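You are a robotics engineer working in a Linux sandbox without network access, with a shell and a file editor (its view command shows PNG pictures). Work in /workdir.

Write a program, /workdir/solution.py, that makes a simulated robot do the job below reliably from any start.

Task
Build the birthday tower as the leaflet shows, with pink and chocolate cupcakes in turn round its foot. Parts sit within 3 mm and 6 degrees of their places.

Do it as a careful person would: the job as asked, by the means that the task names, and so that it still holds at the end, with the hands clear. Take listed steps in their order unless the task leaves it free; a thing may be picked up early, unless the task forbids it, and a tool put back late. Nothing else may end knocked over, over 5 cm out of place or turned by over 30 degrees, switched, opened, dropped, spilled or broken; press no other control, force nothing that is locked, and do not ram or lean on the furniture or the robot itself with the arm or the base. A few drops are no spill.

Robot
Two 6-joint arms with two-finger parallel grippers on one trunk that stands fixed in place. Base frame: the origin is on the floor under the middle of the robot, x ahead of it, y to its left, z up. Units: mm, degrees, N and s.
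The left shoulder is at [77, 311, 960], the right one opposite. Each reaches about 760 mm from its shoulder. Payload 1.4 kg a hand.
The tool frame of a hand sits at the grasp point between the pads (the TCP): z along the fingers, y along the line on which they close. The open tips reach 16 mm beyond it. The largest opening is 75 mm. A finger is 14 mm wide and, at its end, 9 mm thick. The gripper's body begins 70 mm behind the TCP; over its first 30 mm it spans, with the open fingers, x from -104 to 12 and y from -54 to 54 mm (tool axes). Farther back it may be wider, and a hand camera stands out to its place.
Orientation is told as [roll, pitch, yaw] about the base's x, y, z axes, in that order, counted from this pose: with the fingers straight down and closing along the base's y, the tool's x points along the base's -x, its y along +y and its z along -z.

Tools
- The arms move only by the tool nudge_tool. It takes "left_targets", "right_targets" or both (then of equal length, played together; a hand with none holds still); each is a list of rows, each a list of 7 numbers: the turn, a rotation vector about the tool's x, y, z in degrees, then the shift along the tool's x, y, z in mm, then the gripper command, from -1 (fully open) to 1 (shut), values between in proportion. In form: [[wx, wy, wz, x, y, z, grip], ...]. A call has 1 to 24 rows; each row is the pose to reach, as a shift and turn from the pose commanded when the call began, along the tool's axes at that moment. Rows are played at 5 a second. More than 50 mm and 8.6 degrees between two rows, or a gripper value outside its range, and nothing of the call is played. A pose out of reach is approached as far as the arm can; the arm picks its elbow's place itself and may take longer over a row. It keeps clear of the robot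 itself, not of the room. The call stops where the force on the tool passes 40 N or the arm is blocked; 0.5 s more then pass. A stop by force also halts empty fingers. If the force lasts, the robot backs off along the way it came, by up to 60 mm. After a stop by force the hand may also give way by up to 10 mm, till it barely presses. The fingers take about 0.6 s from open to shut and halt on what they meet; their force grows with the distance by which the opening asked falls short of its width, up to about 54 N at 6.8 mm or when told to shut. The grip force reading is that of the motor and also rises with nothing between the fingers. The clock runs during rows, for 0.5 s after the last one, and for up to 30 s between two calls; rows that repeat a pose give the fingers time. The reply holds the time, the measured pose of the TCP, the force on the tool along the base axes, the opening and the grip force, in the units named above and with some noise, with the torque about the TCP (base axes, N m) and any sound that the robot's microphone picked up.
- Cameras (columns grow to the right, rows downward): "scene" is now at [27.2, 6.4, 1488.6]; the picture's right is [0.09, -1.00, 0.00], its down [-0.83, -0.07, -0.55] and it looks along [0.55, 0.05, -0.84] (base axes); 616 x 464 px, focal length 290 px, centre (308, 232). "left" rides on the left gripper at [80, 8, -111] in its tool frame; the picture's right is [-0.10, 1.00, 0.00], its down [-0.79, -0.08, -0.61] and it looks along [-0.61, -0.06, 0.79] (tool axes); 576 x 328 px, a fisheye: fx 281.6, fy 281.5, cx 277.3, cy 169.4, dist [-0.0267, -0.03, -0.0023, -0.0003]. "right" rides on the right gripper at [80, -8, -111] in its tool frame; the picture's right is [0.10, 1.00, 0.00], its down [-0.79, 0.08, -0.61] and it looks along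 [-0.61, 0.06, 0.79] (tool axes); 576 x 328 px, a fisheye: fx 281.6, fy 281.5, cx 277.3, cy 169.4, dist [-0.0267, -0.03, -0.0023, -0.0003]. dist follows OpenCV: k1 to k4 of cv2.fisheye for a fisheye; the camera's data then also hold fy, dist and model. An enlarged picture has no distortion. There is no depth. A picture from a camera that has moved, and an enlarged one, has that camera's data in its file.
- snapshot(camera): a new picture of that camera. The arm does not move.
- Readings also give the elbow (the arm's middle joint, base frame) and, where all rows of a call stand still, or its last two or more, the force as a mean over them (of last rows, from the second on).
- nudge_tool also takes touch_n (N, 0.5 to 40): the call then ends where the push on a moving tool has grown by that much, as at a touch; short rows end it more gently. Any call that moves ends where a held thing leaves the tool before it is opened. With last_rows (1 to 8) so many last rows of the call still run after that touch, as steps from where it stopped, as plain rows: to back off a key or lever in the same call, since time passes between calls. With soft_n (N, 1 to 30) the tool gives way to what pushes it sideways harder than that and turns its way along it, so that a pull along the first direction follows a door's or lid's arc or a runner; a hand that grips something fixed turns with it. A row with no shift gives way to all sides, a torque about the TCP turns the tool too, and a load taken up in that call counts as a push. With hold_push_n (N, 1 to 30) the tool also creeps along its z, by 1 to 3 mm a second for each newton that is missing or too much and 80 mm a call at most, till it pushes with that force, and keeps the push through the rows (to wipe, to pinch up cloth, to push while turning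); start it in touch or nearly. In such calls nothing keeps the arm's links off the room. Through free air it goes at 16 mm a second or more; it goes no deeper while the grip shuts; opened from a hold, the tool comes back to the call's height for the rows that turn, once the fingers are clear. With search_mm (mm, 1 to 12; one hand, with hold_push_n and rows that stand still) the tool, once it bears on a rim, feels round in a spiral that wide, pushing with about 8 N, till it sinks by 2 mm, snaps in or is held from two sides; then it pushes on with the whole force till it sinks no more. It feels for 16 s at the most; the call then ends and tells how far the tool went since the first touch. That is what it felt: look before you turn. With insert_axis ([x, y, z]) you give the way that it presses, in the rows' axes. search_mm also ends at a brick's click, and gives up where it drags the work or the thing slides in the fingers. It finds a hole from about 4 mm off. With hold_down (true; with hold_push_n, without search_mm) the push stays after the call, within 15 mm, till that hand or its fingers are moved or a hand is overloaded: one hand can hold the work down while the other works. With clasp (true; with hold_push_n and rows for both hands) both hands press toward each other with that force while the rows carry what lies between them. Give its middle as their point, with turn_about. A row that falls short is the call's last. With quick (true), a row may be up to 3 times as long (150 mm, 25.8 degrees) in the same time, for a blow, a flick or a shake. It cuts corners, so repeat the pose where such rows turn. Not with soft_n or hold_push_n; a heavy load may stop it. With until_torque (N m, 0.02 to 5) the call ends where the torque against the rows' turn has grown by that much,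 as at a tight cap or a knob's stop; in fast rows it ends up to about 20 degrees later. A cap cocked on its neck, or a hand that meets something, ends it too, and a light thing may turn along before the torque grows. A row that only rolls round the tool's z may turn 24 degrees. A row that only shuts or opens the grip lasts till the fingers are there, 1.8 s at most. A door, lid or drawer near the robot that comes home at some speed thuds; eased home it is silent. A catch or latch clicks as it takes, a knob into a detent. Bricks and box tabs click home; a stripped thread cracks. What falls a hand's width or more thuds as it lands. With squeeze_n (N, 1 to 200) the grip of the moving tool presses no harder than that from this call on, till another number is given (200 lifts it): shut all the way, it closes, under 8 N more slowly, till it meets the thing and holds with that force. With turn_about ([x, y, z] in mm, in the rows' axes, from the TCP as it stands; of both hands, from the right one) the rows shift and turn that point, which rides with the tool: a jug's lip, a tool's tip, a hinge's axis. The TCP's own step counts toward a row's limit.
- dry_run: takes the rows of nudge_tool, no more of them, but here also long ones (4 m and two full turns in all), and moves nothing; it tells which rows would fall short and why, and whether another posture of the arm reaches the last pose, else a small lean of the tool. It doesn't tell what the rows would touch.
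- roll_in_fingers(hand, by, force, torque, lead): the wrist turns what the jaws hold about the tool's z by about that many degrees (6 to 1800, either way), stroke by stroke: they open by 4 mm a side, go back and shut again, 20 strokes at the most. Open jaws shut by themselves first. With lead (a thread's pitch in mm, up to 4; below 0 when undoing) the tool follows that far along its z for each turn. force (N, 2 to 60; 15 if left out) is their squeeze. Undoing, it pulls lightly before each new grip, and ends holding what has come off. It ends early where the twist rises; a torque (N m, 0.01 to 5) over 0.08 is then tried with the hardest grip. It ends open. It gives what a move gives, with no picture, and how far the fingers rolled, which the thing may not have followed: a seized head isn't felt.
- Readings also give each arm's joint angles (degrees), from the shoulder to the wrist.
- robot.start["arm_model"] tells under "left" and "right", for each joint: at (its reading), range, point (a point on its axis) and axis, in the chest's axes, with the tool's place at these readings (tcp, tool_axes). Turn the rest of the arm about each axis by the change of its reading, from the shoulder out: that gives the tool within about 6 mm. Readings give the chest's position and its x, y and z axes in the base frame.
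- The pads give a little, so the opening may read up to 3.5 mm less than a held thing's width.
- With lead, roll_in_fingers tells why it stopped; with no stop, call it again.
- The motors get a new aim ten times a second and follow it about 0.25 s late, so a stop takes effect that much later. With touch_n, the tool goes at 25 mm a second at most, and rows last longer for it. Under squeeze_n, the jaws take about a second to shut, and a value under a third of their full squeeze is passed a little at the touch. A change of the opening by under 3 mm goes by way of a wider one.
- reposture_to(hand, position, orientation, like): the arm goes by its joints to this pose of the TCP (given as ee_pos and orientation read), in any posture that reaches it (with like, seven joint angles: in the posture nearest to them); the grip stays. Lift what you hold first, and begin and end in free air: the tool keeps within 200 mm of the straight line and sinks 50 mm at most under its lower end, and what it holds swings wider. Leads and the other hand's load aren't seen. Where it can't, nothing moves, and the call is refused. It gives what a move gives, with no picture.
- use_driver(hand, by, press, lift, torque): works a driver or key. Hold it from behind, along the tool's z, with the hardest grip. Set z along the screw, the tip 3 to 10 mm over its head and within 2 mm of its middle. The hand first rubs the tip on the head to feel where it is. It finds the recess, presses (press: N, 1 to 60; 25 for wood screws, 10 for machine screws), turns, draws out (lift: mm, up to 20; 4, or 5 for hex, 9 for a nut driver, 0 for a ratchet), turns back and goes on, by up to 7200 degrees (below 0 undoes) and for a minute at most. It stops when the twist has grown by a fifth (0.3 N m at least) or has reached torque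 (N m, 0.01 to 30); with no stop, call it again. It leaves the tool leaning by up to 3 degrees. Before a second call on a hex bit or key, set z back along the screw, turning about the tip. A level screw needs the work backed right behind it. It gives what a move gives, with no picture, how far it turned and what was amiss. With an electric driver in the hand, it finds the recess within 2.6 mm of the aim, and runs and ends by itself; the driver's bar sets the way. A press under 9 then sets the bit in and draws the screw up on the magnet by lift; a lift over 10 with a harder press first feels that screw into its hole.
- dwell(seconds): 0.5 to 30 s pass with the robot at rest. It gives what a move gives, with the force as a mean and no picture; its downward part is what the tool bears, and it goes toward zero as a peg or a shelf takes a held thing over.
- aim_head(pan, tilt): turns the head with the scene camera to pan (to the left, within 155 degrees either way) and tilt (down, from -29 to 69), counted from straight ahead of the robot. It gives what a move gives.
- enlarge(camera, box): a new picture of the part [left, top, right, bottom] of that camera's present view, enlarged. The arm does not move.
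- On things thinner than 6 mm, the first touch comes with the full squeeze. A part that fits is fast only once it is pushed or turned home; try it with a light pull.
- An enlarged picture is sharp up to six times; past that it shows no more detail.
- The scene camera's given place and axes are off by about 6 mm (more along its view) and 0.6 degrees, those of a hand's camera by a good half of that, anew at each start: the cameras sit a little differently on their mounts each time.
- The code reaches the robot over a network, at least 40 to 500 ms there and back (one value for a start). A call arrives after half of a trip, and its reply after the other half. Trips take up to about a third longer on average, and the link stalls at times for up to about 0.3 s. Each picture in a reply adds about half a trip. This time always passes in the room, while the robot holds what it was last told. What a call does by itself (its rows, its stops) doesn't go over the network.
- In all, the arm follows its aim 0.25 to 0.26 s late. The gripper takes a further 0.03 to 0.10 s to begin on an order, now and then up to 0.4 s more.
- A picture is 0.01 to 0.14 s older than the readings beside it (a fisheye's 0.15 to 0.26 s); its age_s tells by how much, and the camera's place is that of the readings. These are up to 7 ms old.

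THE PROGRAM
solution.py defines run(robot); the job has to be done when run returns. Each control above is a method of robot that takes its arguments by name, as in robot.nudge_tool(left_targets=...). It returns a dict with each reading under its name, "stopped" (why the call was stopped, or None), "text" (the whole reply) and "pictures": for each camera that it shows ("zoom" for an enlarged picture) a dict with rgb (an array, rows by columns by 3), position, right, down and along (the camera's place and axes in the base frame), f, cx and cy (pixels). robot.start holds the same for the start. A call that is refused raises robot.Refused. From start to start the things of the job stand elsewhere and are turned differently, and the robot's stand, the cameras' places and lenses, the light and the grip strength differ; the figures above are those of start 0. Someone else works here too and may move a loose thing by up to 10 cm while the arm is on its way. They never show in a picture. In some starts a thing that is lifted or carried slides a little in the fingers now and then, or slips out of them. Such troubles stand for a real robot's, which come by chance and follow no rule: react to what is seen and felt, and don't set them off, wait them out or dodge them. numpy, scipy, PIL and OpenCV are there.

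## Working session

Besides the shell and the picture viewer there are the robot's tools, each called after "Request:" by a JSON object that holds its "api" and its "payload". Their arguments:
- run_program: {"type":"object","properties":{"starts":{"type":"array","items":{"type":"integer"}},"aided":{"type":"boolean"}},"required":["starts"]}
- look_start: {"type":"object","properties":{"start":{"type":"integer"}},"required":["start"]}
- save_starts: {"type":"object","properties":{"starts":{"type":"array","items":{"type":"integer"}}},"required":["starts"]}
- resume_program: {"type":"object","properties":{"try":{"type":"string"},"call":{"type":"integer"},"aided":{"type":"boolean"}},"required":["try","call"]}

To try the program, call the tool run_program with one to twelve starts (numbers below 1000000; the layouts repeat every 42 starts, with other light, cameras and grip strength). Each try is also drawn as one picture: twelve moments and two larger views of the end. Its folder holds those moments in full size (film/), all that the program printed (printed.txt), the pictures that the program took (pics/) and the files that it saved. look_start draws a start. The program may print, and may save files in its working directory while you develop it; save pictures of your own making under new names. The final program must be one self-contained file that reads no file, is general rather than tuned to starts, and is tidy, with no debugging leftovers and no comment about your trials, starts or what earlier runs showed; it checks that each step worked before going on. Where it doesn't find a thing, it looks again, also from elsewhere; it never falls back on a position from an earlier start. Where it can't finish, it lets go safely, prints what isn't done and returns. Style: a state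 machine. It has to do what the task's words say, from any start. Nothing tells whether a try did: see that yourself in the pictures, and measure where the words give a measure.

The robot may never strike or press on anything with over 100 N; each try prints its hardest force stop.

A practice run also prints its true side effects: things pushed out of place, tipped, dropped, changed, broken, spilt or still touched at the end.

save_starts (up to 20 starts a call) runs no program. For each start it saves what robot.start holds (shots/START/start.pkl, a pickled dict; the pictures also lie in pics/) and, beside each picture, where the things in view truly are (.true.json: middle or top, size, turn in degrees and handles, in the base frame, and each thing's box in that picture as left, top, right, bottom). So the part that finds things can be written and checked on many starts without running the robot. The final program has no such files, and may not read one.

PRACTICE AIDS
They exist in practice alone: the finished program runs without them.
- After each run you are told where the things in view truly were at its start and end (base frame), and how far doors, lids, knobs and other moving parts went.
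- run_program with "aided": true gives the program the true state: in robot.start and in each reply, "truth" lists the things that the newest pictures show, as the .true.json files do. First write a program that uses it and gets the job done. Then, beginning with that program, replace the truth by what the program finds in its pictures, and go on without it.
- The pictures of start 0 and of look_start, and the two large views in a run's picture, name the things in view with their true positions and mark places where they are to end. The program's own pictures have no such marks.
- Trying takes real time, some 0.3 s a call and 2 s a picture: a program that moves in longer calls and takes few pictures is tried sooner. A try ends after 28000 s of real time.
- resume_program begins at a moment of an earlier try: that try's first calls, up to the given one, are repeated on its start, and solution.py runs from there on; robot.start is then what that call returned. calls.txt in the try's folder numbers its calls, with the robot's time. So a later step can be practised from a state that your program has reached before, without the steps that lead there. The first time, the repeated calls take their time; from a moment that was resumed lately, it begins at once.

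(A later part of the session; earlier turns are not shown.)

```bash
cd /workdir && cat src/g_job.py
```

```text
# ---------------------------------------------------------------- the job

STANDOFF = 50.0         # an empty hand pauses this far back along its fingers
CAKE_STANDOFF = 72.0
HOVER = 12.0            # a carried part pauses this far over the mouth of its seat
SQUEEZE = -3.0          # the least merit that a grip may have when no better one is left
SECTOR = 62.0           # rings this far round from the arm's side of the stand are in easy reach


def backed(pose, distance=STANDOFF):
    return pose + -distance * pose.R[:, 2]


def withdrawn(tool, kind):
    """Where the open hand is clear of the part that it has set down."""
    return tool @ Pose([-25, 0, 0]) if kind is CAKE else backed(tool)


def levelled(tool):
    """The same tool pose with one finger straight over the other."""
    return Pose(tool.p, swing(tool.R[:, 1] * np.sign(tool.R[2, 1])) @ tool.R)


def holds(kind, fallen=False):
    """The ways to grip a part, as lists of tool poses in its frame that differ only in heading."""
    if kind is CAKE:
        return [[Pose(UP * kind.waist, lean(heading, pitch, roll)) @ Pose([-66.5, 0, 0]) for heading in range(0, 360, 5)]
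                for roll in (90, -90) for pitch in range(60, 86, 5)]
    depth = max(5 if kind.soft else 2, fallen * (17 - 0.9 * (kind.lying @ (UP * kind.waist))[2]))
    return [[Pose(UP * kind.waist, lean(heading, pitch)) @ Pose(-depth * UP) for heading in range(0, 360, 9)]
            for pitch in ([*range(50, 76, 5), *range(-55, -29, 5)] if fallen else range(20, 51, 5))]


def awkwardness(arm, tools):
    """Small costs for a hand twisted out of the arm's plane, a straight elbow, and a pose that has failed."""
    p, R = np.array([tool.p for tool in tools]), np.array([tool.R for tool in tools])
    headings = bearing(np.where(abs(R[:, 2:, 1]) > 0.7, R[..., 2], np.cross(R[..., 1], UP)))
    cost = 0.02 * abs(wrap(headings - bearing(p - arm.base))) + 0.1 * np.clip(65 - arm.solve(p, R)[0][:, 2], 0, 40)
    for failed in arm.shunned:
        cost += 2 * (norm(p - failed.p, axis=1) < 90) * (norm(rotvec(R @ failed.R.T), axis=1) < 12)
    return cost


class Job:
    """The state machine: each state is a method that returns the next one."""

    PATIENCE = 70       # states that may pass without another part being seated

    def __init__(self, robot):
        self.robot, self.gauge, self.pans = robot, Gauge(), cycle((0, 10, -10))
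        self.arms = {name: Arm(robot, self.gauge, name) for name in ('left', 'right')}
        self.layout, self.scene, self.berth, self.parked = Layout(self.gauge), None, None, set()
        self.step, self.arm, self.turning = STEPS[0], None, None
        self.part = self.seat = self.hold = self.held = None
        self.aligned = 0    # how often the stand was turned to suit the cake
        self.strikes = 0    # setbacks with the part that is in the hand

    def run(self, state=None):
        state, most, idle = state or self.survey, 0, 0
        while state and idle < self.PATIENCE:
            try:
                mark(self, state)
                state = state()
            except (Setback, self.robot.Refused) as setback:
                print(f'Setback: {setback}.')
                note('SETBACK', setback)
                state = self.survey if state == self.recover else self.recover
            seated = len(self.layout.seated(*STEPS))
            most, idle = max(most, seated), 0 if seated > most else idle + 1
        self.finish()

    # ---- moves

    def travel(self, arm, goal):
        balls = hand_balls(arm.gap)
        if self.held and arm is self.arm:
            balls = np.r_[balls, self.part.balls(self.held)]
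        way = route(arm, goal, balls, self.layout.airspace())
        self.parked.discard(arm)
        arm.move(*way, speed=130 if self.held else 200)

    def park(self, *arms):
        for arm in arms:
            side = np.sign(arm.base[1])
            pose, laden = Pose([240, 540 * side, 1020], lean(45 * side, 15)), self.held and arm is self.arm
            if arm not in self.parked and not arm.load:
                if self.layout.fixtures:
                    self.travel(arm, pose)
                if not laden:
                    arm.rehome(pose)
                self.parked.add(arm)

    def use(self, name):
        self.park(*(arm for arm in self.arms.values() if arm.name != name))
        self.arm = self.arms[name]
        return self.arm

    def face(self, arm, centre, heading, pitch, height, distance):
        """Takes the hand to a clear pose like this one before a point; False if there is none."""
        side = np.sign(arm.base[1])
        poses = [Pose(centre * [1, 1, 0] + UP * (height + rise) - (distance + back) * radial(heading + twist),
                      lean(heading + twist, pitch))
                 for twist in (0, 15 * side, 30 * side) for back in range(0, 180, 20) for rise in (0, 30, 60)]
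        clear, room = assess(arm, np.array([pose.p for pose in poses]), np.array([pose.R for pose in poses]),
                             hand_balls(arm.gap), self.layout.blocks())
        fit = np.flatnonzero((clear > 40) & (room > 8))
        if len(fit):
            self.travel(arm, poses[fit[0]])
        return len(fit) > 0

    # ---- looks

    def missing(self, kind):
        """How many parts of a kind are neither seated, nor seen, nor in the hand."""
        return len(self.layout.vacant(kind)) - len(self.layout.loose(kind)) - bool(self.held and self.part.kind is kind)

    def find_loose(self, view, kind, upset):
        """Adds the missing parts that a view shows as they were laid out or, if need be, anywhere and anyhow."""
        layout, missing, fallen = self.layout, self.missing(kind), []
        places = WORKSPACE[norm((WORKSPACE - self.gauge.stand().p)[:, :2], axis=1) > STAND_RADIUS + 10]
        found = spot(view, kind, places + UP * kind.rest) if missing else []
        if missing and layout.fixtures and (upset or len(found) < missing):
            if kind is CAKE:
                fallen = spot(view, kind, np.r_[layout.floor() + UP * kind.plunge, layout.seat(kind, 0).p + grid(20, 4)])
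            else:
                fallen = spot(view, kind, layout.floor()) + spot(view, kind, layout.floor(), fallen=True)
            note('fallen', *[(round(s.share, 2), s.pose.p.round().tolist(), round(s.pose.tilt)) for s in fallen])
        note('survey', kind.name, missing, *[(round(s.share, 2), s.pose.p.round().tolist()) for s in found])
        for sighting in distinct(view, kind, found + fallen)[:missing]:
            pose = sighting.pose if sighting in fallen else upright(*sighting.pose.p[:2], kind.rest, sighting.pose.yaw)
            layout.parts.append(Part(kind, pose, upset=sighting in fallen))

    def sight_stand(self, camera, view, reach=0, turns=(0,)):
        """Fits the stand near where it is believed to be, and learns from the fit."""
        guess, slack, model = self.gauge.stand(), [30, 30, 30, 6, 6, 10], self.layout.among_seated(stand_model)
        self.layout.hide(view, self.layout.loose(*STEPS))
        guesses = sweep(view, model, guess, reach, 4, turns, 4) if reach else [guess]
        sighting = best_sighting(view, model, guesses, slack, (20, 14, 10, 8, 6, 4, 3) if reach else (10, 7, 5))
        sighting = Sighting(view, model, sighting.pose, slack)
        note('stand', camera.name, sighting.share, guess.step_to(sighting.pose))
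        if sighting.share < 0.45:
            raise Setback('the stand is not where it was')
        camera.learn_stand(sighting)
        return sighting.pose

    def find_stand(self, view):
        """Finds the stand in the head's view, wherever it has got to."""
        known, doubt = self.gauge.stand(), 21 if self.layout.seated(*STEPS) else 45
        stand = spot_stand(view, self.layout.among_seated(stand_model), known.yaw, doubt)
        if not stand:
            raise Setback('the stand is not to be seen')
        note('survey stand', stand.share, known.step_to(stand.pose))
        if norm((stand.pose.p - known.p)[:2]) > 6 or abs(wrap(stand.pose.yaw - known.yaw)) > 2:
            self.gauge.shift_stand(stand.pose, 50)
        self.scene.learn_stand(stand)
        view.pose = self.scene.eye()

    # ---- states

    def survey(self):
        """Finds the stand and the loose parts with the head's camera, and checks the seated ones."""
        layout = self.layout
        self.park(*self.arms.values())
        if not layout.fixtures:
            self.robot.aim_head(pan=next(self.pans), tilt=55)
            self.scene = Camera(self.robot, self.gauge, 'scene', self.robot.snapshot(camera='scene')['pictures']['scene'])
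        view = self.scene.panorama()
        self.find_stand(view)
        if self.held:
            hide_arm(view, self.arm)
            view.cover(self.part.kind.hull(self.arm.pose @ self.held))
        layout.parts = [part for part in layout.parts if part.seat is None or not layout.is_gone(view, part)]
        upset = [kind for kind in STEPS if self.missing(kind) or any(part.upset for part in layout.loose(kind))]
        layout.parts = layout.seated(*STEPS)
        layout.hide(view, layout.parts)
        for kind in STEPS:
            self.find_loose(view, kind, kind in upset)
            if not layout.fixtures and self.missing(kind) and (self.strikes < 3 or not layout.loose(kind)):
                raise Setback(f'a {kind.name} is not to be seen')
        if not self.part and all(map(layout.loose, STEPS)):
            layout.note_fixtures(view)
            self.berth = layout.berth()
        if self.held:
            return self.carry
        if not self.arms['right'].calibrated:
            return self.calibrate
        return self.search if self.step and self.missing(self.step) else self.choose

    def calibrate(self):
        """Shows the stand to a hand's camera from several sides, and from over the hand's parts."""
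        arm = self.use(next(name for name, arm in self.arms.items() if not arm.calibrated))
        centre, side = self.gauge.stand().p, np.sign(arm.base[1])
        parts = np.mean([part.pose.p for part in self.layout.parts if part.kind.hand == arm.name], 0)
        ahead, across = bearing(centre - arm.base), bearing(centre - parts)
        views = [(ahead, 20, 910, 60), (ahead - 45 * side, 35, 880, 60), (ahead + 40 * side, 30, 890, 60),
                 (ahead, 20, 860, 190), (across, 20, 910, 230)]
        for index, view in enumerate(views):
            if self.face(arm, centre, *view):
                self.sight_stand(arm, arm.look(centre, 125), 24 if index else 48, (0,) if index else range(-6, 7, 3))
            if not index and not arm.learn_fingers():
                raise Setback(f'the {arm.name} fingertips do not stand out')
        arm.calibrated = True
        note(self.gauge.state)
        return self.survey if self.arms['right'].calibrated else self.calibrate

    def search(self):
        """Looks with the hands' cameras where the head cannot see; ends the job if no part is left to go on with."""
        kind, stand = self.step, self.gauge.stand().p
        for name in sorted(self.arms, key=lambda name: name != kind.hand):
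            side = np.sign(self.arms[name].base[1])
            for centre in stand + [[110, 50 * side, 0], [200, 280 * side, 0], [0, 280 * side, 0]]:
                if self.missing(kind) and self.face(self.use(name), centre, bearing(centre - self.arm.base), 5, 960, 170):
                    view = self.arm.look(centre, 260)
                    self.layout.hide(view, self.layout.parts)
                    self.find_loose(view, kind, True)
        return self.choose if self.layout.loose(kind) else None

    def choose(self):
        """Decides on the next move of the leaflet's steps; after each step all is looked over."""
        layout = self.layout
        kind = next((kind for kind in STEPS if layout.vacant(kind)), None)
        if kind is not self.step or kind and not layout.loose(kind):
            self.step = kind
            return self.survey
        if kind is None:
            return None
        self.turning = None if layout.strays(*STEPS) else self.plan_turn(kind)
        self.use('left' if self.turning else kind.hand)
        if self.turning:
            return self.turn
        self.plan_transfer(kind)
        return self.fetch_cake if kind is CAKE else self.fetch

    def ring_angles(self, rings):
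        """How far round these rings lie from the side of the stand that faces the left arm."""
        stand = self.gauge.stand()
        return wrap(stand.yaw + bearing(rings) - bearing(self.arms['left'].base - stand.p))

    def plan_turn(self, kind):
        """The empty ring by which to move the stand and the angle to turn it by, if that is called for."""
        layout = self.layout
        rings = np.concatenate([flavour.seats[layout.vacant(flavour)] for flavour in (PINK, CHOCOLATE)])
        angles = self.ring_angles(rings)
        handles = np.flatnonzero(abs(angles) <= SECTOR + 8)
        if not len(handles):
            return None
        if kind is PILLAR:
            if layout.seated(PILLAR) or norm(self.berth - self.gauge.stand().p) < 35:
                return None
            return rings[abs(angles).argmin()], 0.0
        wanted = self.ring_angles(kind.seats[layout.vacant(kind)])
        if len(rings) == 1 and layout.loose(CAKE):
            turns = [goal - angles[0] for goal in range(-45, 46, 5)]
            *worth, now = (plan[0] for plan in self.plan_cake(*turns, 0))
            eased = np.convolve(np.pad(worth, 2, 'wrap'), np.ones(5) / 5, 'valid') - 0.003 * np.abs(turns)
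            self.aligned += 1
            if now < eased.max() - 0.7 * self.aligned or abs(angles[0]) > SECTOR:
                return rings[0], turns[eased.argmax()]
            return None
        if (abs(wanted) <= SECTOR).any() and len(handles) > 1:
            return None

        def worth(option):
            beyond = np.sort(np.maximum(abs(wrap(wanted + option[1])) - 47, 0))[:2]
            return -beyond.sum() - 0.5 * beyond[0] - 0.05 * abs(option[1])

        return max(((rings[handle], goal - angles[handle]) for handle in handles for goal in range(-60, 61, 5)), key=worth)

    def turn(self):
        """Grips an empty ring and slides or turns the stand by it."""
        arm, (ring, angle), stand = self.arm, self.turning, self.gauge.stand()
        goal = upright(*self.berth, stand.yaw + angle)
        stages = [Pose(*stage) for stage in zip(*between(stand, goal, np.linspace(0, 1, int(abs(angle) / 12) + 2)))]
        options = [(twist, pitch) for twist in range(-40, 41, 10) for pitch in range(10, 41, 10)]
        grips = [Pose(ring + UP * 1.5, lean(bearing(-ring) + twist, pitch)) @ Pose([-3, 0, -16]) for twist, pitch in options]
        fixed = self.layout.surroundings()[1:]
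        worth = np.minimum(
            merit(arm, [[stand @ grip + UP * 8, backed(stand @ grip)] for grip in grips], 62, self.layout.blocks()),
            merit(arm, [[stage @ grip for stage in stages] + [backed(goal @ grip)] for grip in grips], 62, fixed))
< truncated lines 280-368 >
...locks) + 0.2 * abs(np.degrees(np.arccos(-family[0].R[2, 2])) - kind.pitch)
                second = (place - extra).argmax()
                for part in parts:
                    tools, blocks = [part.pose @ hold for hold in family], layout.blocks(part)
                    pick = merit(arm, [[tool, backed(tool), tool + UP * kind.lift] for tool in tools], kind.gaps, blocks)
                    cost = awkwardness(arm, tools) + blindness(tools, part.pose, blocks) + 0.01 * part.pose.p[0]
                    first = (pick - cost).argmax()
                    both = min(pick[first], place[second])
                    yield both - cost[first] - extra[second] + 3 * min(both, 0), both, family[first], part

        choices = [(*self.plan_cake(0)[0], parts[0])] if kind is CAKE else options()
        _, room, self.hold, self.part = max(choices, key=lambda choice: choice[0])
        note('plan', kind.name, self.part.pose.p, self.seat, room, np.degrees(np.arccos(-self.hold.R[2, 2])))
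        if room < SQUEEZE:
            raise Setback(f'no grip on a {kind.name} has room')

    def take(self, held):
        """Notes that the part is in the hand now, at this pose."""
        self.layout.parts.remove(self.part)
        self.held, self.strikes = held, 0

    def fetch(self):
        """Looks at the part from close by, grips it and lifts it out."""
        arm, part, kind = self.arm, self.part, self.part.kind
        arm.set_gap(kind.gaps[1])
        self.travel(arm, backed(part.pose @ self.hold))
        view = arm.look(part.pose @ kind.middle, 70)
        guesses = sweep(view, kind.model, part.pose, 22, 2, range(-15, 16, 5) if part.fallen else (0,))
        sighting = best_sighting(view, kind.model, guesses, LEANING if part.upset else [8, 8, 3, 0.3, 0.3, 10])
        note('part', sighting.share, part.pose.step_to(sighting.pose))
        if sighting.share < 0.45:
            raise Setback(f'the {kind.name} is not where it was')
        seen = Pose(sighting.pose.p, part.pose.R @ swing(sighting.pose.R[:, 2] @ part.pose.R).T)
        moved, part.pose = norm(part.pose.step_to(seen)) > 9, seen
        if moved:
            return self.choose
        if kind.soft and not part.upset:
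            self.layout.hide(view, self.layout.parts)
            if any(s.share > 0.6 for flavour in (PINK, CHOCOLATE) for s in spot(view, flavour, part.pose.p + grid(80, 4))):
                raise Setback('another cupcake has been put beside it')
        tool = part.pose @ self.hold
        arm.move(backed(tool, 12), tool, speed=70)
        arm.settle(tool, tolerance=1.0)
        arm.set_gap(kind.pinch, kind.squeeze)
        note('gap', arm.gap, arm.pose.step_to(tool))
        if not arm.grips(kind):
            raise Setback(f'the fingers missed the {kind.name}')
        held = arm.pose.inv() @ part.pose
        self.take(held + [0, -(held @ (UP * kind.waist))[1], 0])
        arm.move(arm.pose + UP * kind.lift, speed=50)
        return self.carry

    def fetch_cake(self):
        """Slips the fingers along the rim of the cake's plate, pinches it and lifts the cake."""
        arm, part, dip = self.arm, self.part, -self.hold.R[2, 2]
        gap = 14 + 60 * dip
        arm.set_gap(gap)
        self.travel(arm, backed(part.pose @ self.hold, CAKE_STANDOFF))
        view = arm.look(arm.pose @ [35, 0, 55], 80)
        sighting = best_sighting(view, cake_model, sweep(view, cake_model, part.pose, 12, 2), [4, 4, 3, 0.3, 0.3, 0.5], (12, 8, 5, 3))
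        note('part', sighting.share, part.pose.step_to(sighting.pose))
        if sighting.share < 0.45:
            raise Setback('the cake is not where it was')
        part.pose = Pose(sighting.pose.p, part.pose.R)
        tool = part.pose @ self.hold + UP * -14 * dip
        arm.move(backed(tool, CAKE_STANDOFF - 3), tool, speed=60)
        arm.settle(tool, tolerance=1.2)
        arm.set_gap(0)
        note('closing', arm.gap, tool.step_to(arm.pose))
        if not arm.grips(CAKE):
            raise Setback('the fingers missed the plate')
        self.take(levelled(self.hold).inv())
        arm.load = CAKE_WEIGHT, self.held @ CAKE.middle
        arm.move(tool + UP * 60, speed=30)
        note('lifted', arm.gap, tool.step_to(arm.pose), arm.sag)
        return self.carry

    def sight_held(self, view):
        """Finds how the part sits in the fingers now; it may have slid or swung between them."""
        arm, kind, tool = self.arm, self.part.kind, self.arm.pose
        if not arm.grips(kind):
            raise Setback(f'the {kind.name} slipped out')
        model = gripped(kind.model, self.held, arm.gap / kind.width if kind.soft else 1)
        axes, droop = np.kron(np.eye(2), tool.R), 4 if kind is CAKE else 0.8

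        def slack(slide, turn):
            return axes @ np.diag(np.square([slide, 0.6, slide, droop, turn, droop])) @ axes.T

        sighting = Sighting(view, model, tool, slack(1, 1.5), (12, 8, 5, 3, 2))
        note('held', sighting.share, tool.step_to(sighting.pose) @ axes, arm.gap)
        if sighting.share < 0.75 or norm(sighting.pose.p - tool.p) > 2:
            guesses = sweep(view, model, tool, 16, 2, range(-42, 43, 3), 5, tool.R[:, [2, 0, 1]])
            slid = best_sighting(view, model, guesses + [sighting.pose], slack(3, 4), (12, 8, 5, 3, 2))
            note('slid', slid.share, tool.step_to(slid.pose) @ axes)
            sighting = slid if slid.share > sighting.share + 0.06 else sighting
        if sighting.share < 0.4:
            raise Setback(f'the {kind.name} is not to be seen in the fingers')
        # The picture tells the part's direction far better than its distance, and slides go downward.
        ray, shift = (tool.p - view.pose.p) / norm(tool.p - view.pose.p), sighting.pose.p - tool.p
        firmness = ray / np.square([1, 1, 1 + norm(np.cross(shift, ray))])
        seen = sighting.pose + -ray * (firmness @ shift) / (firmness @ ray + 0.08)
        note('in hand', tool.step_to(seen))
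        self.held = tool.inv() @ seen @ self.held

    def carry(self):
        """Brings the part over its seat, with the hand on the side that has most room."""
        kind, seat = self.part.kind, self.layout.seat(self.part.kind, self.seat)
        tools = [seat @ upright(0, 0, 0, yaw) @ self.held.inv() for yaw in range(0, 360, 90 if kind is CAKE else 2)]
        worth, cost = self.rate_places(kind, tools, self.layout.blocks())
        best = (worth - cost + 3 * np.minimum(worth, 0)).argmax()
        note('carry', worth[best], cost[best])
        if worth[best] < 2 * SQUEEZE:
            raise Setback(f'held like this, the {kind.name} has no room at its seat')
        self.travel(self.arm, tools[best] + UP * (kind.plunge + HOVER))
        return self.insert

    def sight_seat(self, view):
        """Where the seat is, as a view of the hand's camera shows it."""
        arm, kind, layout = self.arm, self.part.kind, self.layout
        view.cover(kind.hull(arm.pose @ self.held))
        if kind is CANDLE:
            cake = layout.seated(CAKE)[0]
            model = layout.among_seated(cake_model, cake.pose, *layout.seated(PILLAR, PINK, CHOCOLATE, CAKE))
            support = Sighting(view, model, layout.pose(cake), [3, 3, 2, 0.4, 0.4, 3], (12, 8, 5, 3, 2))
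            note('cake', support.share, layout.pose(cake).step_to(support.pose))
            support = support.pose
        else:
            support = self.sight_stand(arm, view)
        return arm.eye() @ view.pose.inv() @ support @ Pose(kind.seats[self.seat])

    def sight_cake(self):
        """Finds the carried cake and the stand under it with the head's camera; returns the seat."""
        arm, tool = self.arm, self.arm.pose
        if not arm.grips(CAKE):
            raise Setback('the cake slipped out')
        view, model = self.scene.look(self.gauge.stand().p + UP * 60, 150), gripped(cake_model, self.held)
        hide_arm(view, arm)
        guesses = sweep(view, model, tool, 16, 2, range(-21, 22, 3))
        sighting = best_sighting(view, model, guesses, [9, 9, 0.05, 2, 2, 9])
        note('above', sighting.share, tool.step_to(sighting.pose))
        if sighting.share < 0.45:
            raise Setback('the cake is not to be seen in the fingers')
        self.held = tool.inv() @ sighting.pose @ self.held
        view.cover(CAKE.hull(tool @ self.held))
        for pillar in self.layout.seated(PILLAR):
            side = arm.look(self.gauge.stand().p + UP * 60, 110) if pillar is self.layout.seated(PILLAR)[0] else side
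            sighting = Sighting(side, pillar_model, self.layout.pose(pillar), [3, 3, 2, 0.5, 0.5, 3], (12, 8, 5, 3, 2))
            note('pillar', sighting.share, self.layout.pose(pillar).step_to(sighting.pose))
        with suppress(Setback):
            self.sight_stand(self.scene, view)
        return view.pose @ self.scene.eye().inv() @ self.layout.seat(CAKE, 0)

    def insert(self):
        """Lines the part up with its seat as a camera shows both, and sets it down."""
        arm, kind = self.arm, self.part.kind
        for attempt in range(5):
            if kind is CAKE:
                seat = self.sight_cake()
            else:
                view = arm.look(arm.pose @ self.held.p, 70)
                self.sight_held(view)
                before, seat = self.sight_grip(view), self.sight_seat(view)
            pose = arm.pose @ self.held
            note('seat', pose.p - seat.p, pose.tilt)
            turn = seat.R @ rot(UP * 90 * round(wrap(pose.yaw - seat.yaw) / 90)) if kind is CAKE else swing(pose.R[:, 2]) @ pose.R
            target = Pose(seat.p, turn) @ self.held.inv()
            aim = target + radial(bearing(target.R[:, 2]) + [0, 0, 180, 0, 90][attempt]) * 2.0 * (attempt > 1)
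            tip = self.held @ (UP * kind.bodies[0][1])
            arm.move(aim + UP * (kind.plunge + 3), speed=50)
            arm.settle(aim + UP * (kind.plunge + 2.2), tip, 0.7)
            arm.move(aim + UP * (-1 if kind.soft else -3), speed=22, free=False)
            miss = arm.pose @ tip - target @ tip
            note('insert', miss, arm.pose.step_to(target)[3:])
            if miss[2] < 0.45 * kind.plunge and norm(miss[:2]) < 4.5:
                if kind is CAKE:
                    return self.release
                after = self.sight_grip(arm.look(arm.pose @ self.held.p, 70))
                note('grip', before, after)
                if after[0] > before[0] - 0.2 and after[1] - before[1] < 0.35 * kind.plunge:
                    return self.release
            arm.move(arm.pose + UP * (kind.plunge + HOVER - miss[2]), speed=40, free=False)
        raise Setback(f'the {kind.name} does not go into its seat')

    def sight_grip(self, view):
        """How well the held part shows where it should, and how far it has ridden up in the fingers."""
        kind, tool = self.part.kind, self.arm.pose
        model = gripped(sunk(kind.model), self.held, self.arm.gap / kind.width if kind.soft else 1)
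        sighting = Sighting(view, model, tool, [0.7, 0.7, 4, 2, 2, 0.5], (12, 8, 5, 3, 2))
        return sighting.share, (sighting.pose.p - tool.p)[2]

    def let_go(self):
        """Opens the fingers and draws them back; returns where the part was left."""
        arm, kind = self.arm, self.part.kind
        if arm.load:
            arm.load, arm.sag = None, np.zeros(6)
        arm.relax()
        arm.set_gap(kind.gaps[1])
        pose, self.held = arm.pose @ self.held, None
        return pose

    def release(self):
        """Lets go, draws back and checks how the part stands."""
        arm, part, kind, layout = self.arm, self.part, self.part.kind, self.layout
        seat = layout.seat(kind, self.seat)
        pose = seat @ upright(0, 0, 0, 90 * round(wrap(self.let_go().yaw - seat.yaw) / 90))
        part.seat, part.pose = self.seat, self.gauge.stand().inv() @ pose
        layout.parts.append(part)
        arm.move(withdrawn(arm.pose, kind), speed=50)
        view = (self.scene if kind is CAKE else arm).look(pose @ kind.middle, max(70, 1.5 * kind.radius))
        if kind is CAKE:
            hide_arm(view, arm)
        sighting = Sighting(view, sunk(kind.model) if kind.soft else kind.model, pose, [3, 3, 1.5, 2, 2, 5], (12, 8, 5, 3, 2))
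        note('placed', sighting.share, pose.step_to(sighting.pose))
        if sighting.share < 0.55:
            astray = best_sighting(view, kind.model, sweep(view, kind.model, pose + UP * 3, 16, 2), [8, 8, 4, 8, 8, 10])
            note('astray', astray.share, pose.step_to(astray.pose))
            if astray.share > max(sighting.share + 0.15, 0.5) and norm(astray.pose.p - pose.p) > 4:
                print(f'The {kind.name} does not sit in its place and is gripped again.')
                part.seat, part.pose, part.upset = None, astray.pose, True
            elif sighting.share < 0.35:
                raise Setback(f'the {kind.name} is not to be seen in its place')
        return self.choose

    def put_back(self):
        """Returns the part in the hand to where it was picked up."""
        arm, part, kind = self.arm, self.part, self.part.kind
        tool = part.pose @ self.hold if kind is CAKE else part.pose @ self.held.inv()
        self.travel(arm, tool + UP * max(kind.lift, 30))
        arm.move(tool + UP * (kind.plunge + 3), speed=50)
        with suppress(Setback):
            arm.settle(tool + UP * (kind.plunge + 2))
            arm.move(tool + -UP, speed=22, free=False)
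        self.let_go()
        self.layout.parts.append(part)
        arm.move(withdrawn(arm.pose, kind), speed=50)
        return self.survey

    def recover(self):
        """Backs the hand out of the work, with what it still holds, so that all can be looked at anew."""
        arm = self.arm
        if self.held:
            arm.read(self.robot.dwell(seconds=1))
            if not arm.grips(self.part.kind):
                self.held = arm.load = None
        if arm and arm not in self.parked:
            arm.shunned.append(arm.pose)
            if not self.held:
                arm.set_gap(min(arm.gap + 14, arm.OPENING))
            at_plate = abs(arm.pose.R[2, 1]) > 0.7 and not self.held
            arm.move(withdrawn(arm.pose, CAKE) if at_plate else arm.pose + UP * 25, speed=50)
        self.strikes += 1
        if self.held and self.strikes % 2 == 0:
            return self.put_back
        return self.carry if self.held and self.part.kind is CAKE else self.survey

    def finish(self):
        """Sets down what is still held, clears the hands and tells what isn't done."""
        for arm in 2 * list(self.arms.values()):
            with suppress(Setback, self.robot.Refused):
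                if self.held:
                    self.put_back()
                self.park(arm)
        for kind in STEPS:
            if self.layout.vacant(kind):
                print(f'Not done: {len(self.layout.vacant(kind))} of {len(kind.seats)} ({kind.name}) not in place.')
        if not any(map(self.layout.vacant, STEPS)):
            print('The tower is built.')


def run(robot):
    Job(robot).run()
```

```bash
cd /workdir && sed -n 278,372p src/g_job.py
```

```text
            merit(arm, [[stand @ grip + UP * 8, backed(stand @ grip)] for grip in grips], 62, self.layout.blocks()),
            merit(arm, [[stage @ grip for stage in stages] + [backed(goal @ grip)] for grip in grips], 62, fixed))
        best = (worth - np.abs(options) @ [0.02, 0.03] - awkwardness(arm, [stand @ grip for grip in grips]) / 2).argmax()
        note('turn', ring, angle, goal.p, options[best], worth[best])
        if worth[best] < SQUEEZE:
            raise Setback('the stand cannot be turned from here')
        grip = grips[best]
        arm.set_gap(62)
        self.travel(arm, backed(stand @ grip))
        stand = self.sight_stand(arm, arm.look(stand.p, 125), 8)
        arm.move(stand @ grip + UP * 7, speed=70)
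        arm.settle(stand @ grip, tolerance=1.5)
        arm.set_gap(0)
        note('ring gap', arm.gap)
        if abs(arm.gap - 48) > 4:
            raise Setback('the fingers missed the ring')
        grip = stand.inv() @ arm.pose
        try:
            ticks = np.linspace(0, 1, int(max(abs(angle) / 4, norm(goal.p - stand.p) / 8)) + 4)[1:]
            path = [Pose(*stage) @ grip for stage in zip(*between(stand, goal, ticks ** 2 * (3 - 2 * ticks)))]
            arm.follow([arm.solve(pose.p, pose.R)[0] for pose in path], free=False)
            arm.relax()
        finally:
            arm.set_gap(62)
            self.gauge.shift_stand(arm.pose @ grip.inv(), 10)
        note('lag', goal.step_to(self.gauge.stand()))
        arm.move(backed(arm.pose + UP * 10), speed=70)
        self.sight_stand(arm, arm.look(self.gauge.stand().p, 125), 40, range(-24, 25, 4))
        return self.choose

    def rate_places(self, kind, tools, blocks):
        """The merit and the cost of setting down a part with each of these tool poses."""
        arm = self.arms[kind.hand]
        stations = [[tool, withdrawn(tool, kind), tool + UP * (kind.plunge + HOVER)] for tool in tools]
        worth, cost = merit(arm, stations, kind.gaps, blocks), awkwardness(arm, tools)
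        if kind is CAKE:
            eye, stand = self.scene.eye().p, self.gauge.stand().p
            for point, weight in ((stand + CAKE.seats[0] + CAKE.middle, 0.1), (stand, 0.03)):
                cost += [weight * max(95 - forearm_gap(arm, tool, eye, point), 0) if fit > -10 else 0
                         for tool, fit in zip(tools, worth)]
        return worth, cost

    def plan_cake(self, *turns):
        """For each of these turns of the stand, the best grip on the cake: its worth, merit and pose."""
        arm, layout, stand = self.arms['right'], self.layout, self.gauge.stand()
        part, seat = layout.loose(CAKE)[0], Pose(stand.p + CAKE.seats[0])
        blocks, best, rated = layout.blocks(part), [(-np.inf,)] * len(turns), {}
        for family in holds(CAKE):
            picks, side = [part.pose @ hold for hold in family], np.sign(family[0].R[2, 1])
            dip = np.degrees(np.arcsin(-family[0].R[2, 2]))
            pick = merit(arm, [[tool, backed(tool, CAKE_STANDOFF), tool + UP * 60] for tool in picks], 15 + dip, blocks)
            if side not in rated:
                rated[side] = np.array(self.rate_places(CAKE, [seat @ levelled(hold) for hold in family], blocks))
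            cost = 0.15 * dip + awkwardness(arm, picks) / 2
            for index, quarter in product(range(len(turns)), range(4)):
                shift = round((stand.yaw + turns[index]) / 5) + 18 * quarter
                place, extra = np.roll(rated[side], -shift, 1)
                both = np.minimum(pick, place + 2)
                worth = np.minimum(both, 7) - cost - extra / 2
                if worth.max() > best[index][0]:
                    best[index] = worth.max(), both[worth.argmax()], family[worth.argmax()]
        return best

    def choose_seat(self, kind):
        """Pillars and candles go in from the far side; cupcakes leave empty rings to turn the stand by."""
        layout, seats = self.layout, self.layout.vacant(kind)
        for stray in layout.strays(kind):
            return min(seats, key=lambda seat: norm(layout.seat(kind, seat).p - stray.pose.p))
        if not kind.soft:
            return max(seats, key=lambda seat: norm(layout.seat(kind, seat).p - self.arm.base))
        angles = dict(zip(seats, abs(self.ring_angles(kind.seats[seats]))))
        near = [seat for seat in seats if angles[seat] <= SECTOR] or seats
        return min(near, key=lambda seat: (((seat + 1) % 4 in seats) + ((seat - 1) % 4 in seats), angles[seat]))

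    def plan_transfer(self, kind):
        """Chooses a part, a seat and a grip that suits both."""
        arm, layout, self.seat = self.arm, self.layout, self.choose_seat(kind)
        fallen = [part for part in layout.loose(kind) if part.fallen]
        parts, seat = (layout.strays(kind) or fallen)[:1] or layout.loose(kind), layout.seat(kind, self.seat)
        if kind is PILLAR and parts[0].fallen and parts[0].pose.R[:, 2] @ (parts[0].pose.p - arm.base) < 0:
            parts[0].pose = parts[0].pose @ Pose(UP * kind.height, rot([180, 0, 0]))

        def blindness(tools, pose, blocks):
            eyes = np.array([backed(tool) @ arm.mount.p for tool in tools])
            return 6 * hiddenness(eyes, pose @ np.outer([0.3, 1, 1.7], kind.middle), blocks)

        def options():
            for family in holds(kind, parts[0].fallen):
                tools, blocks = [seat @ hold for hold in family], layout.blocks(*layout.strays(kind)[:1])
                place, extra = self.rate_places(kind, tools, blocks)
                extra += blindness(tools, seat, blocks) + 0.2 * abs(np.degrees(np.arccos(-family[0].R[2, 2])) - kind.pitch)
                second = (place - extra).argmax()
                for part in parts:
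                    tools, blocks = [part.pose @ hold for hold in family], layout.blocks(part)
                    pick = merit(arm, [[tool, backed(tool), tool + UP * kind.lift] for tool in tools], kind.gaps, blocks)
```

```bash
cd /workdir && cat src/f_space.py src/e_find.py
```

```text
# ---------------------------------------------------------------- room to move

# The hand as balls (x, y, z, radius) in the tool's frame; a finger's y is counted from its pad.
FINGER_BALLS = np.array([[x, r, z, r] for x, z, r in [
    (4.5, 13.5, 3), (-1, 13.5, 3), (4, 6, 3.7), (-6, 6, 3.5), (3, -2, 4.3), (-6, -2, 4.3), (-16, -2, 3.5),
    (1, -12, 6), (-12, -12, 6), (-25, -14, 5), (-1, -24, 8.5), (-18, -26, 8.5), (-36, -28, 7), (-5, -40, 12.5),
    (-30, -42, 12.5), (-55, -48, 12.5), (-5, -56, 12.5), (-30, -56, 12.5), (-78, -50, 12.5), (-26, -14, 3),
    (-36, -24, 3), (-46, -34, 4), (-57, -38, 4), (-68, -39, 4), (-79, -40, 4)]])
BODY_BALLS = np.array([[x, y, -74, 12] for x in (-92, -69, -46, -23, 0) for y in (-28, 0, 28)] + [
    [-44, 0, -104, 29], [-44, 0, -132, 29], [-44, 0, -166, 33], [-88, 0, -98, 18],
    [88, 0, -122, 23], [58, 0, -120, 12], [30, 0, -120, 12]], float)


def hand_balls(gaps):
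    """The hand with its fingers at one opening or at several."""
    finger = np.concatenate([FINGER_BALLS + [0, gap / 2, 0, 0] for gap in np.atleast_1d(gaps)])
    return np.r_[finger, finger * [1, -1, 1, 1], BODY_BALLS]


def block(centre, radius, bottom, top, half=(0, 0), yaw=0.0):
    """An upright obstacle: a rectangle of the given half sides, widened all round by `radius`."""
    return [*centre[:2], *radial(yaw)[:2], *half, radius, bottom, top]


ROBOT_BODY = [block([-40, 0], 0, 0, 858, (200, 700)), block([60, 300], 62, 0, 1040), block([60, -300], 62, 0, 1040)]
FAR = 45.0      # distances beyond this don't matter


def clearance(balls, blocks):
    """The least distance from each set of balls to any block."""
    X, Y, Z, size = balls.reshape(-1, 4).T.copy()
    least, bottoms = np.full(len(X), FAR), Z - size - FAR
    for x, y, c, s, length, width, radius, bottom, top in blocks:
        near = np.flatnonzero((bottoms < top) & (abs(Y - y) < size + (FAR + length + width + radius)))
        dx, dy, z = X[near] - x, Y[near] - y, Z[near]
        aside = np.hypot(np.maximum(abs(c * dx + s * dy) - length, 0),
                         np.maximum(abs(c * dy - s * dx) - width, 0)) - radius
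        above = np.maximum(z - top, bottom - z)
        apart = np.hypot(np.maximum(aside, 0), np.maximum(above, 0)) + np.minimum(np.maximum(aside, above), 0)
        least[near] = np.minimum(least[near], apart - size[near])
    return least.reshape(balls.shape[:-1]).min(-1)


def assess(arm, p, R, balls, blocks):
    """For arrays of tool poses: the millimetres to the nearest obstacle and the degrees to a limit."""
    joints, room = arm.solve(p, R)
    centres = np.concatenate([p[..., None, :] + balls[:, :3] @ R.swapaxes(-1, -2),
                              arm.kinematics.wrist_points(joints, p, R)], -2)
    radii = np.broadcast_to(np.r_[balls[:, 3], 38, 40][:, None], (*centres.shape[:-1], 1))
    balls = np.concatenate([centres, radii], -1)
    return np.minimum(clearance(balls, blocks), clearance(balls[..., :-2, :], ROBOT_BODY)), room


def merit(arm, stations, gaps, blocks):
    """How comfortable the worst pose in each row of stations is; below zero it won't do."""
    p, R = np.array([[s.p for s in row] for row in stations]), np.array([[s.R for s in row] for row in stations])
    worth = arm.solve(p, R)[1].min(1) - 3
    reached = worth > 0
    clear = assess(arm, p[reached], R[reached], hand_balls(gaps), blocks)[0].min(1)
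    worth[reached] = np.minimum(worth[reached], clear - 2)
    return np.minimum(worth, 8)


def hiddenness(eyes, points, blocks):
    """For each eye, the share of the points that something hides from it."""
    lines = points[:, None] + (eyes[:, None, None] - points[:, None]) * np.linspace(0.1, 0.8, 12)[:, None]
    return (clearance(np.concatenate([lines, np.full((*lines.shape[:-1], 1), 5.0)], -1), blocks) < 0).mean(1)


def forearm_gap(arm, tool, eye, point):
    """How near the forearm comes to a line of sight with the tool at this pose."""
    offsets = np.linspace(*arm.kinematics.chain(arm.kinematics.joints(tool))[1][2:4], 8) - eye
    return norm(np.cross(offsets, point - eye), axis=1).min() / norm(point - eye)


def hide_arm(view, arm):
    """Marks what an arm hides in a view from the head."""
    corners, points = np.array(list(product((-0.85, 0.85), repeat=3))), arm.kinematics.chain(arm.joints())[1]
    for link in (points[2:4], points[3:]):
        view.cover(np.concatenate([point + 45 * corners for point in link]))
    for *centre, radius in hand_balls(arm.gap):
        view.cover(arm.pose @ (centre + radius * corners))


def route(arm, goal, balls, blocks):
    """The shortest clear way to a pose, by way of up to two raised or drawn-in poses."""
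    start = arm.pose
    ends = np.array([start.p, goal.p])
    slack = assess(arm, ends, np.array([start.R, goal.R]), balls, blocks)[0] - 1.5
    least_room = min(3, arm.solve(start.p, start.R)[1] - 1)

    @cache
    def is_clear(first, second, margin):
        p, R = between(first, second, np.linspace(0, 1, int(norm(second.p - first.p) / 12) + 6))
        needed = np.minimum((slack + max(margin - 8, 0) / 48 * norm(p[:, None] - ends, axis=2)).min(1), margin)
        joints, room = arm.solve(p, R)
        return (room.min() > least_room and abs(np.diff(joints, axis=0)).max() < 45
                and (assess(arm, p, R, balls, blocks)[0] > needed).all())

    def vias(pose):
        inward = radial(bearing(arm.base - pose.p))
        return [pose + (UP * rise + inward * pull) for rise in (0, 30, 60, 100, 150, 200) for pull in (0, 50, 110)]

    def length(way):
        return sum(norm(b.p - a.p) for a, b in zip(way, way[1:]))

    def by_joints(way):
        joints = np.linspace(*(arm.solve(pose.p, pose.R)[0] for pose in way[1:3]), 6)[1:-1]
        return [*way[:2], *(arm.shoulder() @ arm.kinematics.tool(q) for q in joints), *way[2:]]

    ways = sorted(([start, a, b, goal] for a, b in product(vias(start), vias(goal))), key=length)
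    for margin, shape in ((20, list), (10, list), (10, by_joints), (4, list), (4, by_joints), (1.5, list)):
        for way in ways:
            if is_clear(*way[:2], margin) and is_clear(*way[2:], margin):
                way = shape(way)
                if all(is_clear(*leg, margin) for leg in zip(way[1:-2], way[2:])):
                    return way[1:]
    arm.shunned.append(goal)
    raise Setback(f'the {arm.name} arm finds no clear way')


# ---------------------------------------------------------------- what stands on the table

@dataclass(eq=False)
class Part:
    kind: Kind
    pose: Pose              # in the base frame while it is loose, in the stand's once it is seated
    seat: int = None
    upset: bool = False     # it has come down somewhere by accident

    @property
    def fallen(self):
        return self.pose.tilt > 45

    def balls(self, held):
        """Balls that fill it, in the frame of the tool that holds it."""
        balls = []
        for radius, bottom, top in self.kind.bodies:
            size = min(radius, max((top - bottom) / 2, 4))
            ring = (radius - size) * radial(np.arange(0, 360, 360 if radius == size else 20))
            for height in np.linspace(bottom + size, top - size, int((top - bottom) / size / 2) + 1):
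                balls += [[*point, size] for point in held @ (ring + UP * height)]
        return np.array(balls)

    def blocks(self, pose):
        if pose.tilt > 15:
            return [block([x, y], size, z - size, z + size) for x, y, z, size in self.balls(pose)]
        return [block(pose @ (UP * (low + high) / 2), radius, pose.p[2] + low, pose.p[2] + high)
                for radius, low, high in self.kind.bodies]


class Layout:
    """The parts, the stand and the things round them, as last seen."""

    def __init__(self, gauge):
        self.gauge, self.parts, self.fixtures, self.front = gauge, [], {}, None

    def loose(self, *kinds):
        return [part for part in self.parts if part.kind in kinds and part.seat is None]

    def seated(self, *kinds):
        return [part for part in self.parts if part.kind in kinds and part.seat is not None]

    def vacant(self, kind):
        return sorted(set(range(len(kind.seats))) - {part.seat for part in self.seated(kind)})

    def strays(self, *kinds):
        """The loose parts that are on the stand."""
        return [part for part in self.loose(*kinds) if norm((part.pose.p - self.gauge.stand().p)[:2]) < STAND_RADIUS]

    def pose(self, part):
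        return part.pose if part.seat is None else self.gauge.stand() @ part.pose

    def seat(self, kind, index):
        support = self.pose(self.seated(CAKE)[0]) if kind is CANDLE else self.gauge.stand()
        return support @ Pose(kind.seats[index])

    def surroundings(self, *without):
        """All that is in the way apart from the stand and what is seated on it."""
        return [block(ORIGIN, 2000, 0, TABLE), *(entry for entries in self.fixtures.values() for entry in entries),
                *(entry for part in self.loose(*STEPS) if part not in without for entry in part.blocks(part.pose))]

    def blocks(self, *without):
        stand = self.gauge.stand()
        return [*self.surroundings(*without), block(stand.p, STAND_RADIUS, TABLE, DECK),
                *(block(peg, 4.3, DECK, DECK + PEG_HEIGHT) for peg in stand @ PEGS[self.vacant(PILLAR)]),
                *(entry for part in self.seated(*STEPS) for entry in part.blocks(self.pose(part)))]

    def airspace(self):
        """The blocks to keep clear of on the way: a cupcake may have been moved to anywhere on its tray."""
        tray = [[*entry[:-1], PINK.rest + PINK.height] for entry in self.fixtures['tray']]
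        return self.blocks() + tray * bool(self.loose(PINK, CHOCOLATE))

    def floor(self):
        """Points all over the surfaces on which a part may come down."""
        places, stand = WORKSPACE + UP * TABLE, block(self.gauge.stand().p, STAND_RADIUS, TABLE, DECK)
        balls = np.c_[places + UP * 2, np.zeros(len(places))][:, None]
        for top in (self.fixtures['tray'][0], self.fixtures['rack'][0], stand):
            places[clearance(balls, [top]) < 0, 2] = top[-1]
        places = places[clearance(balls, self.fixtures['leaflet']) > 0]
        return np.concatenate([places, *(self.pose(cake) @ (grid(48, 4) + UP * 63) for cake in self.seated(CAKE))])

    def hide(self, view, parts):
        """Marks what these parts hide in a view."""
        for part in parts:
            view.cover(part.kind.hull(self.pose(part)))

    def among_seated(self, model, pose=Pose(), *without):
        """A model at this pose on the stand, less what the seated parts hide of it."""
        return shaded(model, [[x, y, radius, z + low, z + high] for part in self.seated(*STEPS) if part not in without
                              for x, y, z in [pose.inv() @ part.pose.p] for radius, low, high in part.kind.bodies])

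    def is_gone(self, view, part):
        """Whether a view shows the seat of a seated part, but not the part."""
        pose, bare = self.pose(part), sunk(part.kind.model) if part.kind.soft else part.kind.model
        model, eye = self.among_seated(bare, part.pose, part), pose.inv() @ view.pose.p
        whole, shown = (sum(len(edge[1]) for edge in edges(eye)) for edges in (bare, model))
        if shown < 0.5 * whole:
            return False
        sighting = Sighting(view, model, pose, [2.5, 2.5, 1, 1, 1, 3], (8, 6, 4, 3, 2))
        note('seated', part.kind.name, sighting.share, pose.step_to(sighting.pose))
        return sighting.share < 0.35

    def note_fixtures(self, view):
        """Places the rack, the tray and the riser under their parts, and marks what else is near."""
        pillars, candles, (cake,), cupcakes = (np.array([part.pose.p for part in self.loose(*kinds)])
                                               for kinds in ([PILLAR], [CANDLE], [CAKE], [PINK, CHOCOLATE]))
        rack = upright(*(pillars.mean(0) + candles.mean(0)) / 2, bearing(pillars.mean(0) - candles.mean(0)))
        tray = upright(*cupcakes.mean(0), bearing(np.linalg.svd(cupcakes - cupcakes.mean(0))[2][0]))
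        stand, light = self.gauge.stand(), view.tints['light']
        self.front = min(candles[:, 0].min(), cupcakes[:, 0].min()) - 25
        view.cover(rack @ np.array(list(product((-48, 48), (-103, 103), (-22, 0)))))
        view.cover(tray @ np.array(list(product((-180, 180), (-105, 105), [0]))))
        view.cover(stand @ (STAND_RADIUS * radial(np.arange(0, 360, 15))))
        view.cover(CAKE.hull(upright(*cake[:2], TABLE)))
        self.hide(view, self.parts)
        view.covered = cv2.dilate(view.covered, np.ones((27, 27)))
        # To the right of the cake stand other people's things: they are tinted or dark.
        cells = grid(360, 14) + [*cake[:2], TABLE + 5]
        cells = cells[(cells[:, 1] < cake[1] - 90) & (cells[:, 0] > self.front + 25)]
        pixels = view.project(cells)
        shade, tint = (sample(cv2.blur(image, (5, 5)), pixels) for image in (
            light, np.hypot(view.tints['blue'], 1.5 * view.tints['rosy'])))
        clutter = cells[view.shows(pixels) & ((tint > 0.11) | (shade < np.median(shade) - 0.8))]
        # Behind the stand, the first sharp edges are those of the leaflet's foot.
        lanes = np.array(list(product(range(-300, 301, 10), range(110, 400, 4))))[:, ::-1].reshape(61, -1, 2)
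        lanes = np.dstack([lanes + stand.p[:2], np.full(lanes.shape[:2], TABLE)])
        pixels = view.project(lanes)
        sharp = view.shows(pixels) & (sample(cv2.blur(abs(light - cv2.blur(light, (9, 9))), (7, 7)), pixels) > 0.03)
        depths = median_filter(np.where(sharp, lanes[..., 0], np.inf).min(1), 5)
        self.fixtures = {
            'rack': [block(rack.p, 0, TABLE, DECK, (45, 100), rack.yaw)]
                    + [block(peg, 4.5, DECK, DECK + PEG_HEIGHT) for peg in pillars],
            'tray': [block(tray.p, 0, TABLE, TABLE + 4.5, (162, 90), tray.yaw)],
            'riser': [block(cake, 36, TABLE, RISER), block(cake, 50, TABLE, TABLE + 4)],
            'leaflet': [block([x + 40, y], 0, TABLE, 1000, (40, 20))
                        for x, y in zip(depths[::3], lanes[::3, 0, 1]) if x < 900],
            'clutter': [block(cell, 10, TABLE, TABLE + 160) for cell in clutter]}

    def berth(self):
        """Where the stand is best within reach of both arms, on the table and clear of the rest."""
        here = self.gauge.stand().p * [1, 1, 0]
        places = here + grid(160, 10)
        places = places[places[:, 0] >= min(self.front + 110, here[0])]
        others = self.fixtures['rack'] + self.fixtures['tray'] + self.fixtures['riser'] + [
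            block(part.pose.p, part.kind.radius, 0, 0) for part in self.loose(*STEPS)]
        way = here + (places - here)[:, None] * np.linspace(0, 1, 6)[:, None]
        balls = np.concatenate([way, np.full((*way.shape[:2], 1), STAND_RADIUS)], -1)
        clear = clearance(balls[:, :, None], [[*entry[:7], -1, 1] for entry in others])
        cost = norm(places - [440, 0, 0], axis=1) + 4 * np.maximum(28 - clear[:, -1], 0)
        cost += 1000 * (clear.min(1) < min(clear[0, 0] - 2, 15))
        return places[cost.argmin()] + UP * DECK


# ---------------------------------------------------------------- finding things

STANDING = [8, 8, 1.0, 0.2, 0.2, 10]        # slack of a thing that stands on a known level
LEANING = [8, 8, 2.0, 3, 3, 10]             # and of one that has come down anyhow
WORKSPACE = grid(640, 4) + [500, -30, 0]
WORKSPACE = WORKSPACE[abs(WORKSPACE[:, 0] - 500) < 290]


def peaks(places, scores, least, apart, count):
    """Indices of the best places that lie some way from each other."""
    scores, chosen = scores.copy(), []
    while len(chosen) < count and (scores > least).any():
        chosen.append(scores.argmax())
        scores[norm(places - places[chosen[-1]], axis=1) < apart] = 0
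    return chosen


def colour_share(view, colour, places, marks):
    """For each place, the share of these points round it that show the colour."""
    return np.mean([sample(view.colours[colour], pixels) * view.shows(pixels)
                    for mark in marks for pixels in [view.project(places + mark)]], 0)


def best_sighting(view, model, guesses, slack, reaches=(8, 5, 3, 2)):
    return max((Sighting(view, model, guess, slack, reaches) for guess in guesses), key=lambda s: s.share)


def distinct(view, kind, sightings):
    """The good sightings, best first, less those that are the same thing seen in another way."""
    kept, pixels = [], []
    for sighting in sorted(sightings, key=lambda s: -s.share):
        middle = sighting.pose @ kind.middle
        apart = max(1.3 * kind.radius, 16) * view.scale(middle)
        if sighting.share > 0.5 and all(norm(view.project(middle) - pixel) > apart for pixel in pixels):
            kept.append(sighting)
            pixels.append(view.project(middle))
    return kept


def spot(view, kind, places, fallen=False):
    """Sightings of the parts of a kind that stand, or lie, near any of these places."""
    posture, ring = kind.lying if fallen else Pose(), radial(np.arange(0, 360, 30))
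    turns = range(0, 360, 12) if fallen else range(0, 90, 9) if kind is CAKE else (0,)
    marks = posture @ kind.marks.mean(0) + kind.radius / 3 * ring if fallen else kind.marks
    scores = colour_share(view, kind.colour, places, marks)
    places, scores = places[scores > 0.2], scores[scores > 0.2]
    scores -= colour_share(view, kind.colour, places, UP * (posture @ kind.middle) + (1.5 * kind.radius + 8) * ring)
    found, model = [], gripped(kind.model, posture)
    for index in peaks(places, scores, 0.15, max(kind.radius, 12), 4 + 4 * len(kind.seats)):
        guesses = sweep(view, model, Pose(places[index]), 9 + 0.25 * kind.radius, 2, turns, 2)
        found.append(best_sighting(view, model, guesses, LEANING if fallen else STANDING))
        found[-1].pose = found[-1].pose @ posture
    return distinct(view, kind, found)


def spot_stand(view, model, yaw, doubt):
    """The stand anywhere on the table, turned within `doubt` of `yaw`; or None."""
    places, ring = WORKSPACE + UP * DECK, radial(np.arange(0, 360, 15))
    scores = colour_share(view, 'blue', places, 122 * ring) - colour_share(view, 'blue', places, 140 * ring)
    guesses = [guess for index in peaks(places, scores, 0.2, 100, 2) for half in (-doubt, 0)
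               for guess in sweep(view, model, upright(*places[index], yaw + half), 8, 2, range(0, doubt, 3), 1)]
    sighting = guesses and best_sighting(view, model, guesses, [20, 20, 10, 0.7, 0.7, 10], (8, 6, 4, 3, 2))
    return sighting if sighting and sighting.share > 0.5 else None
```

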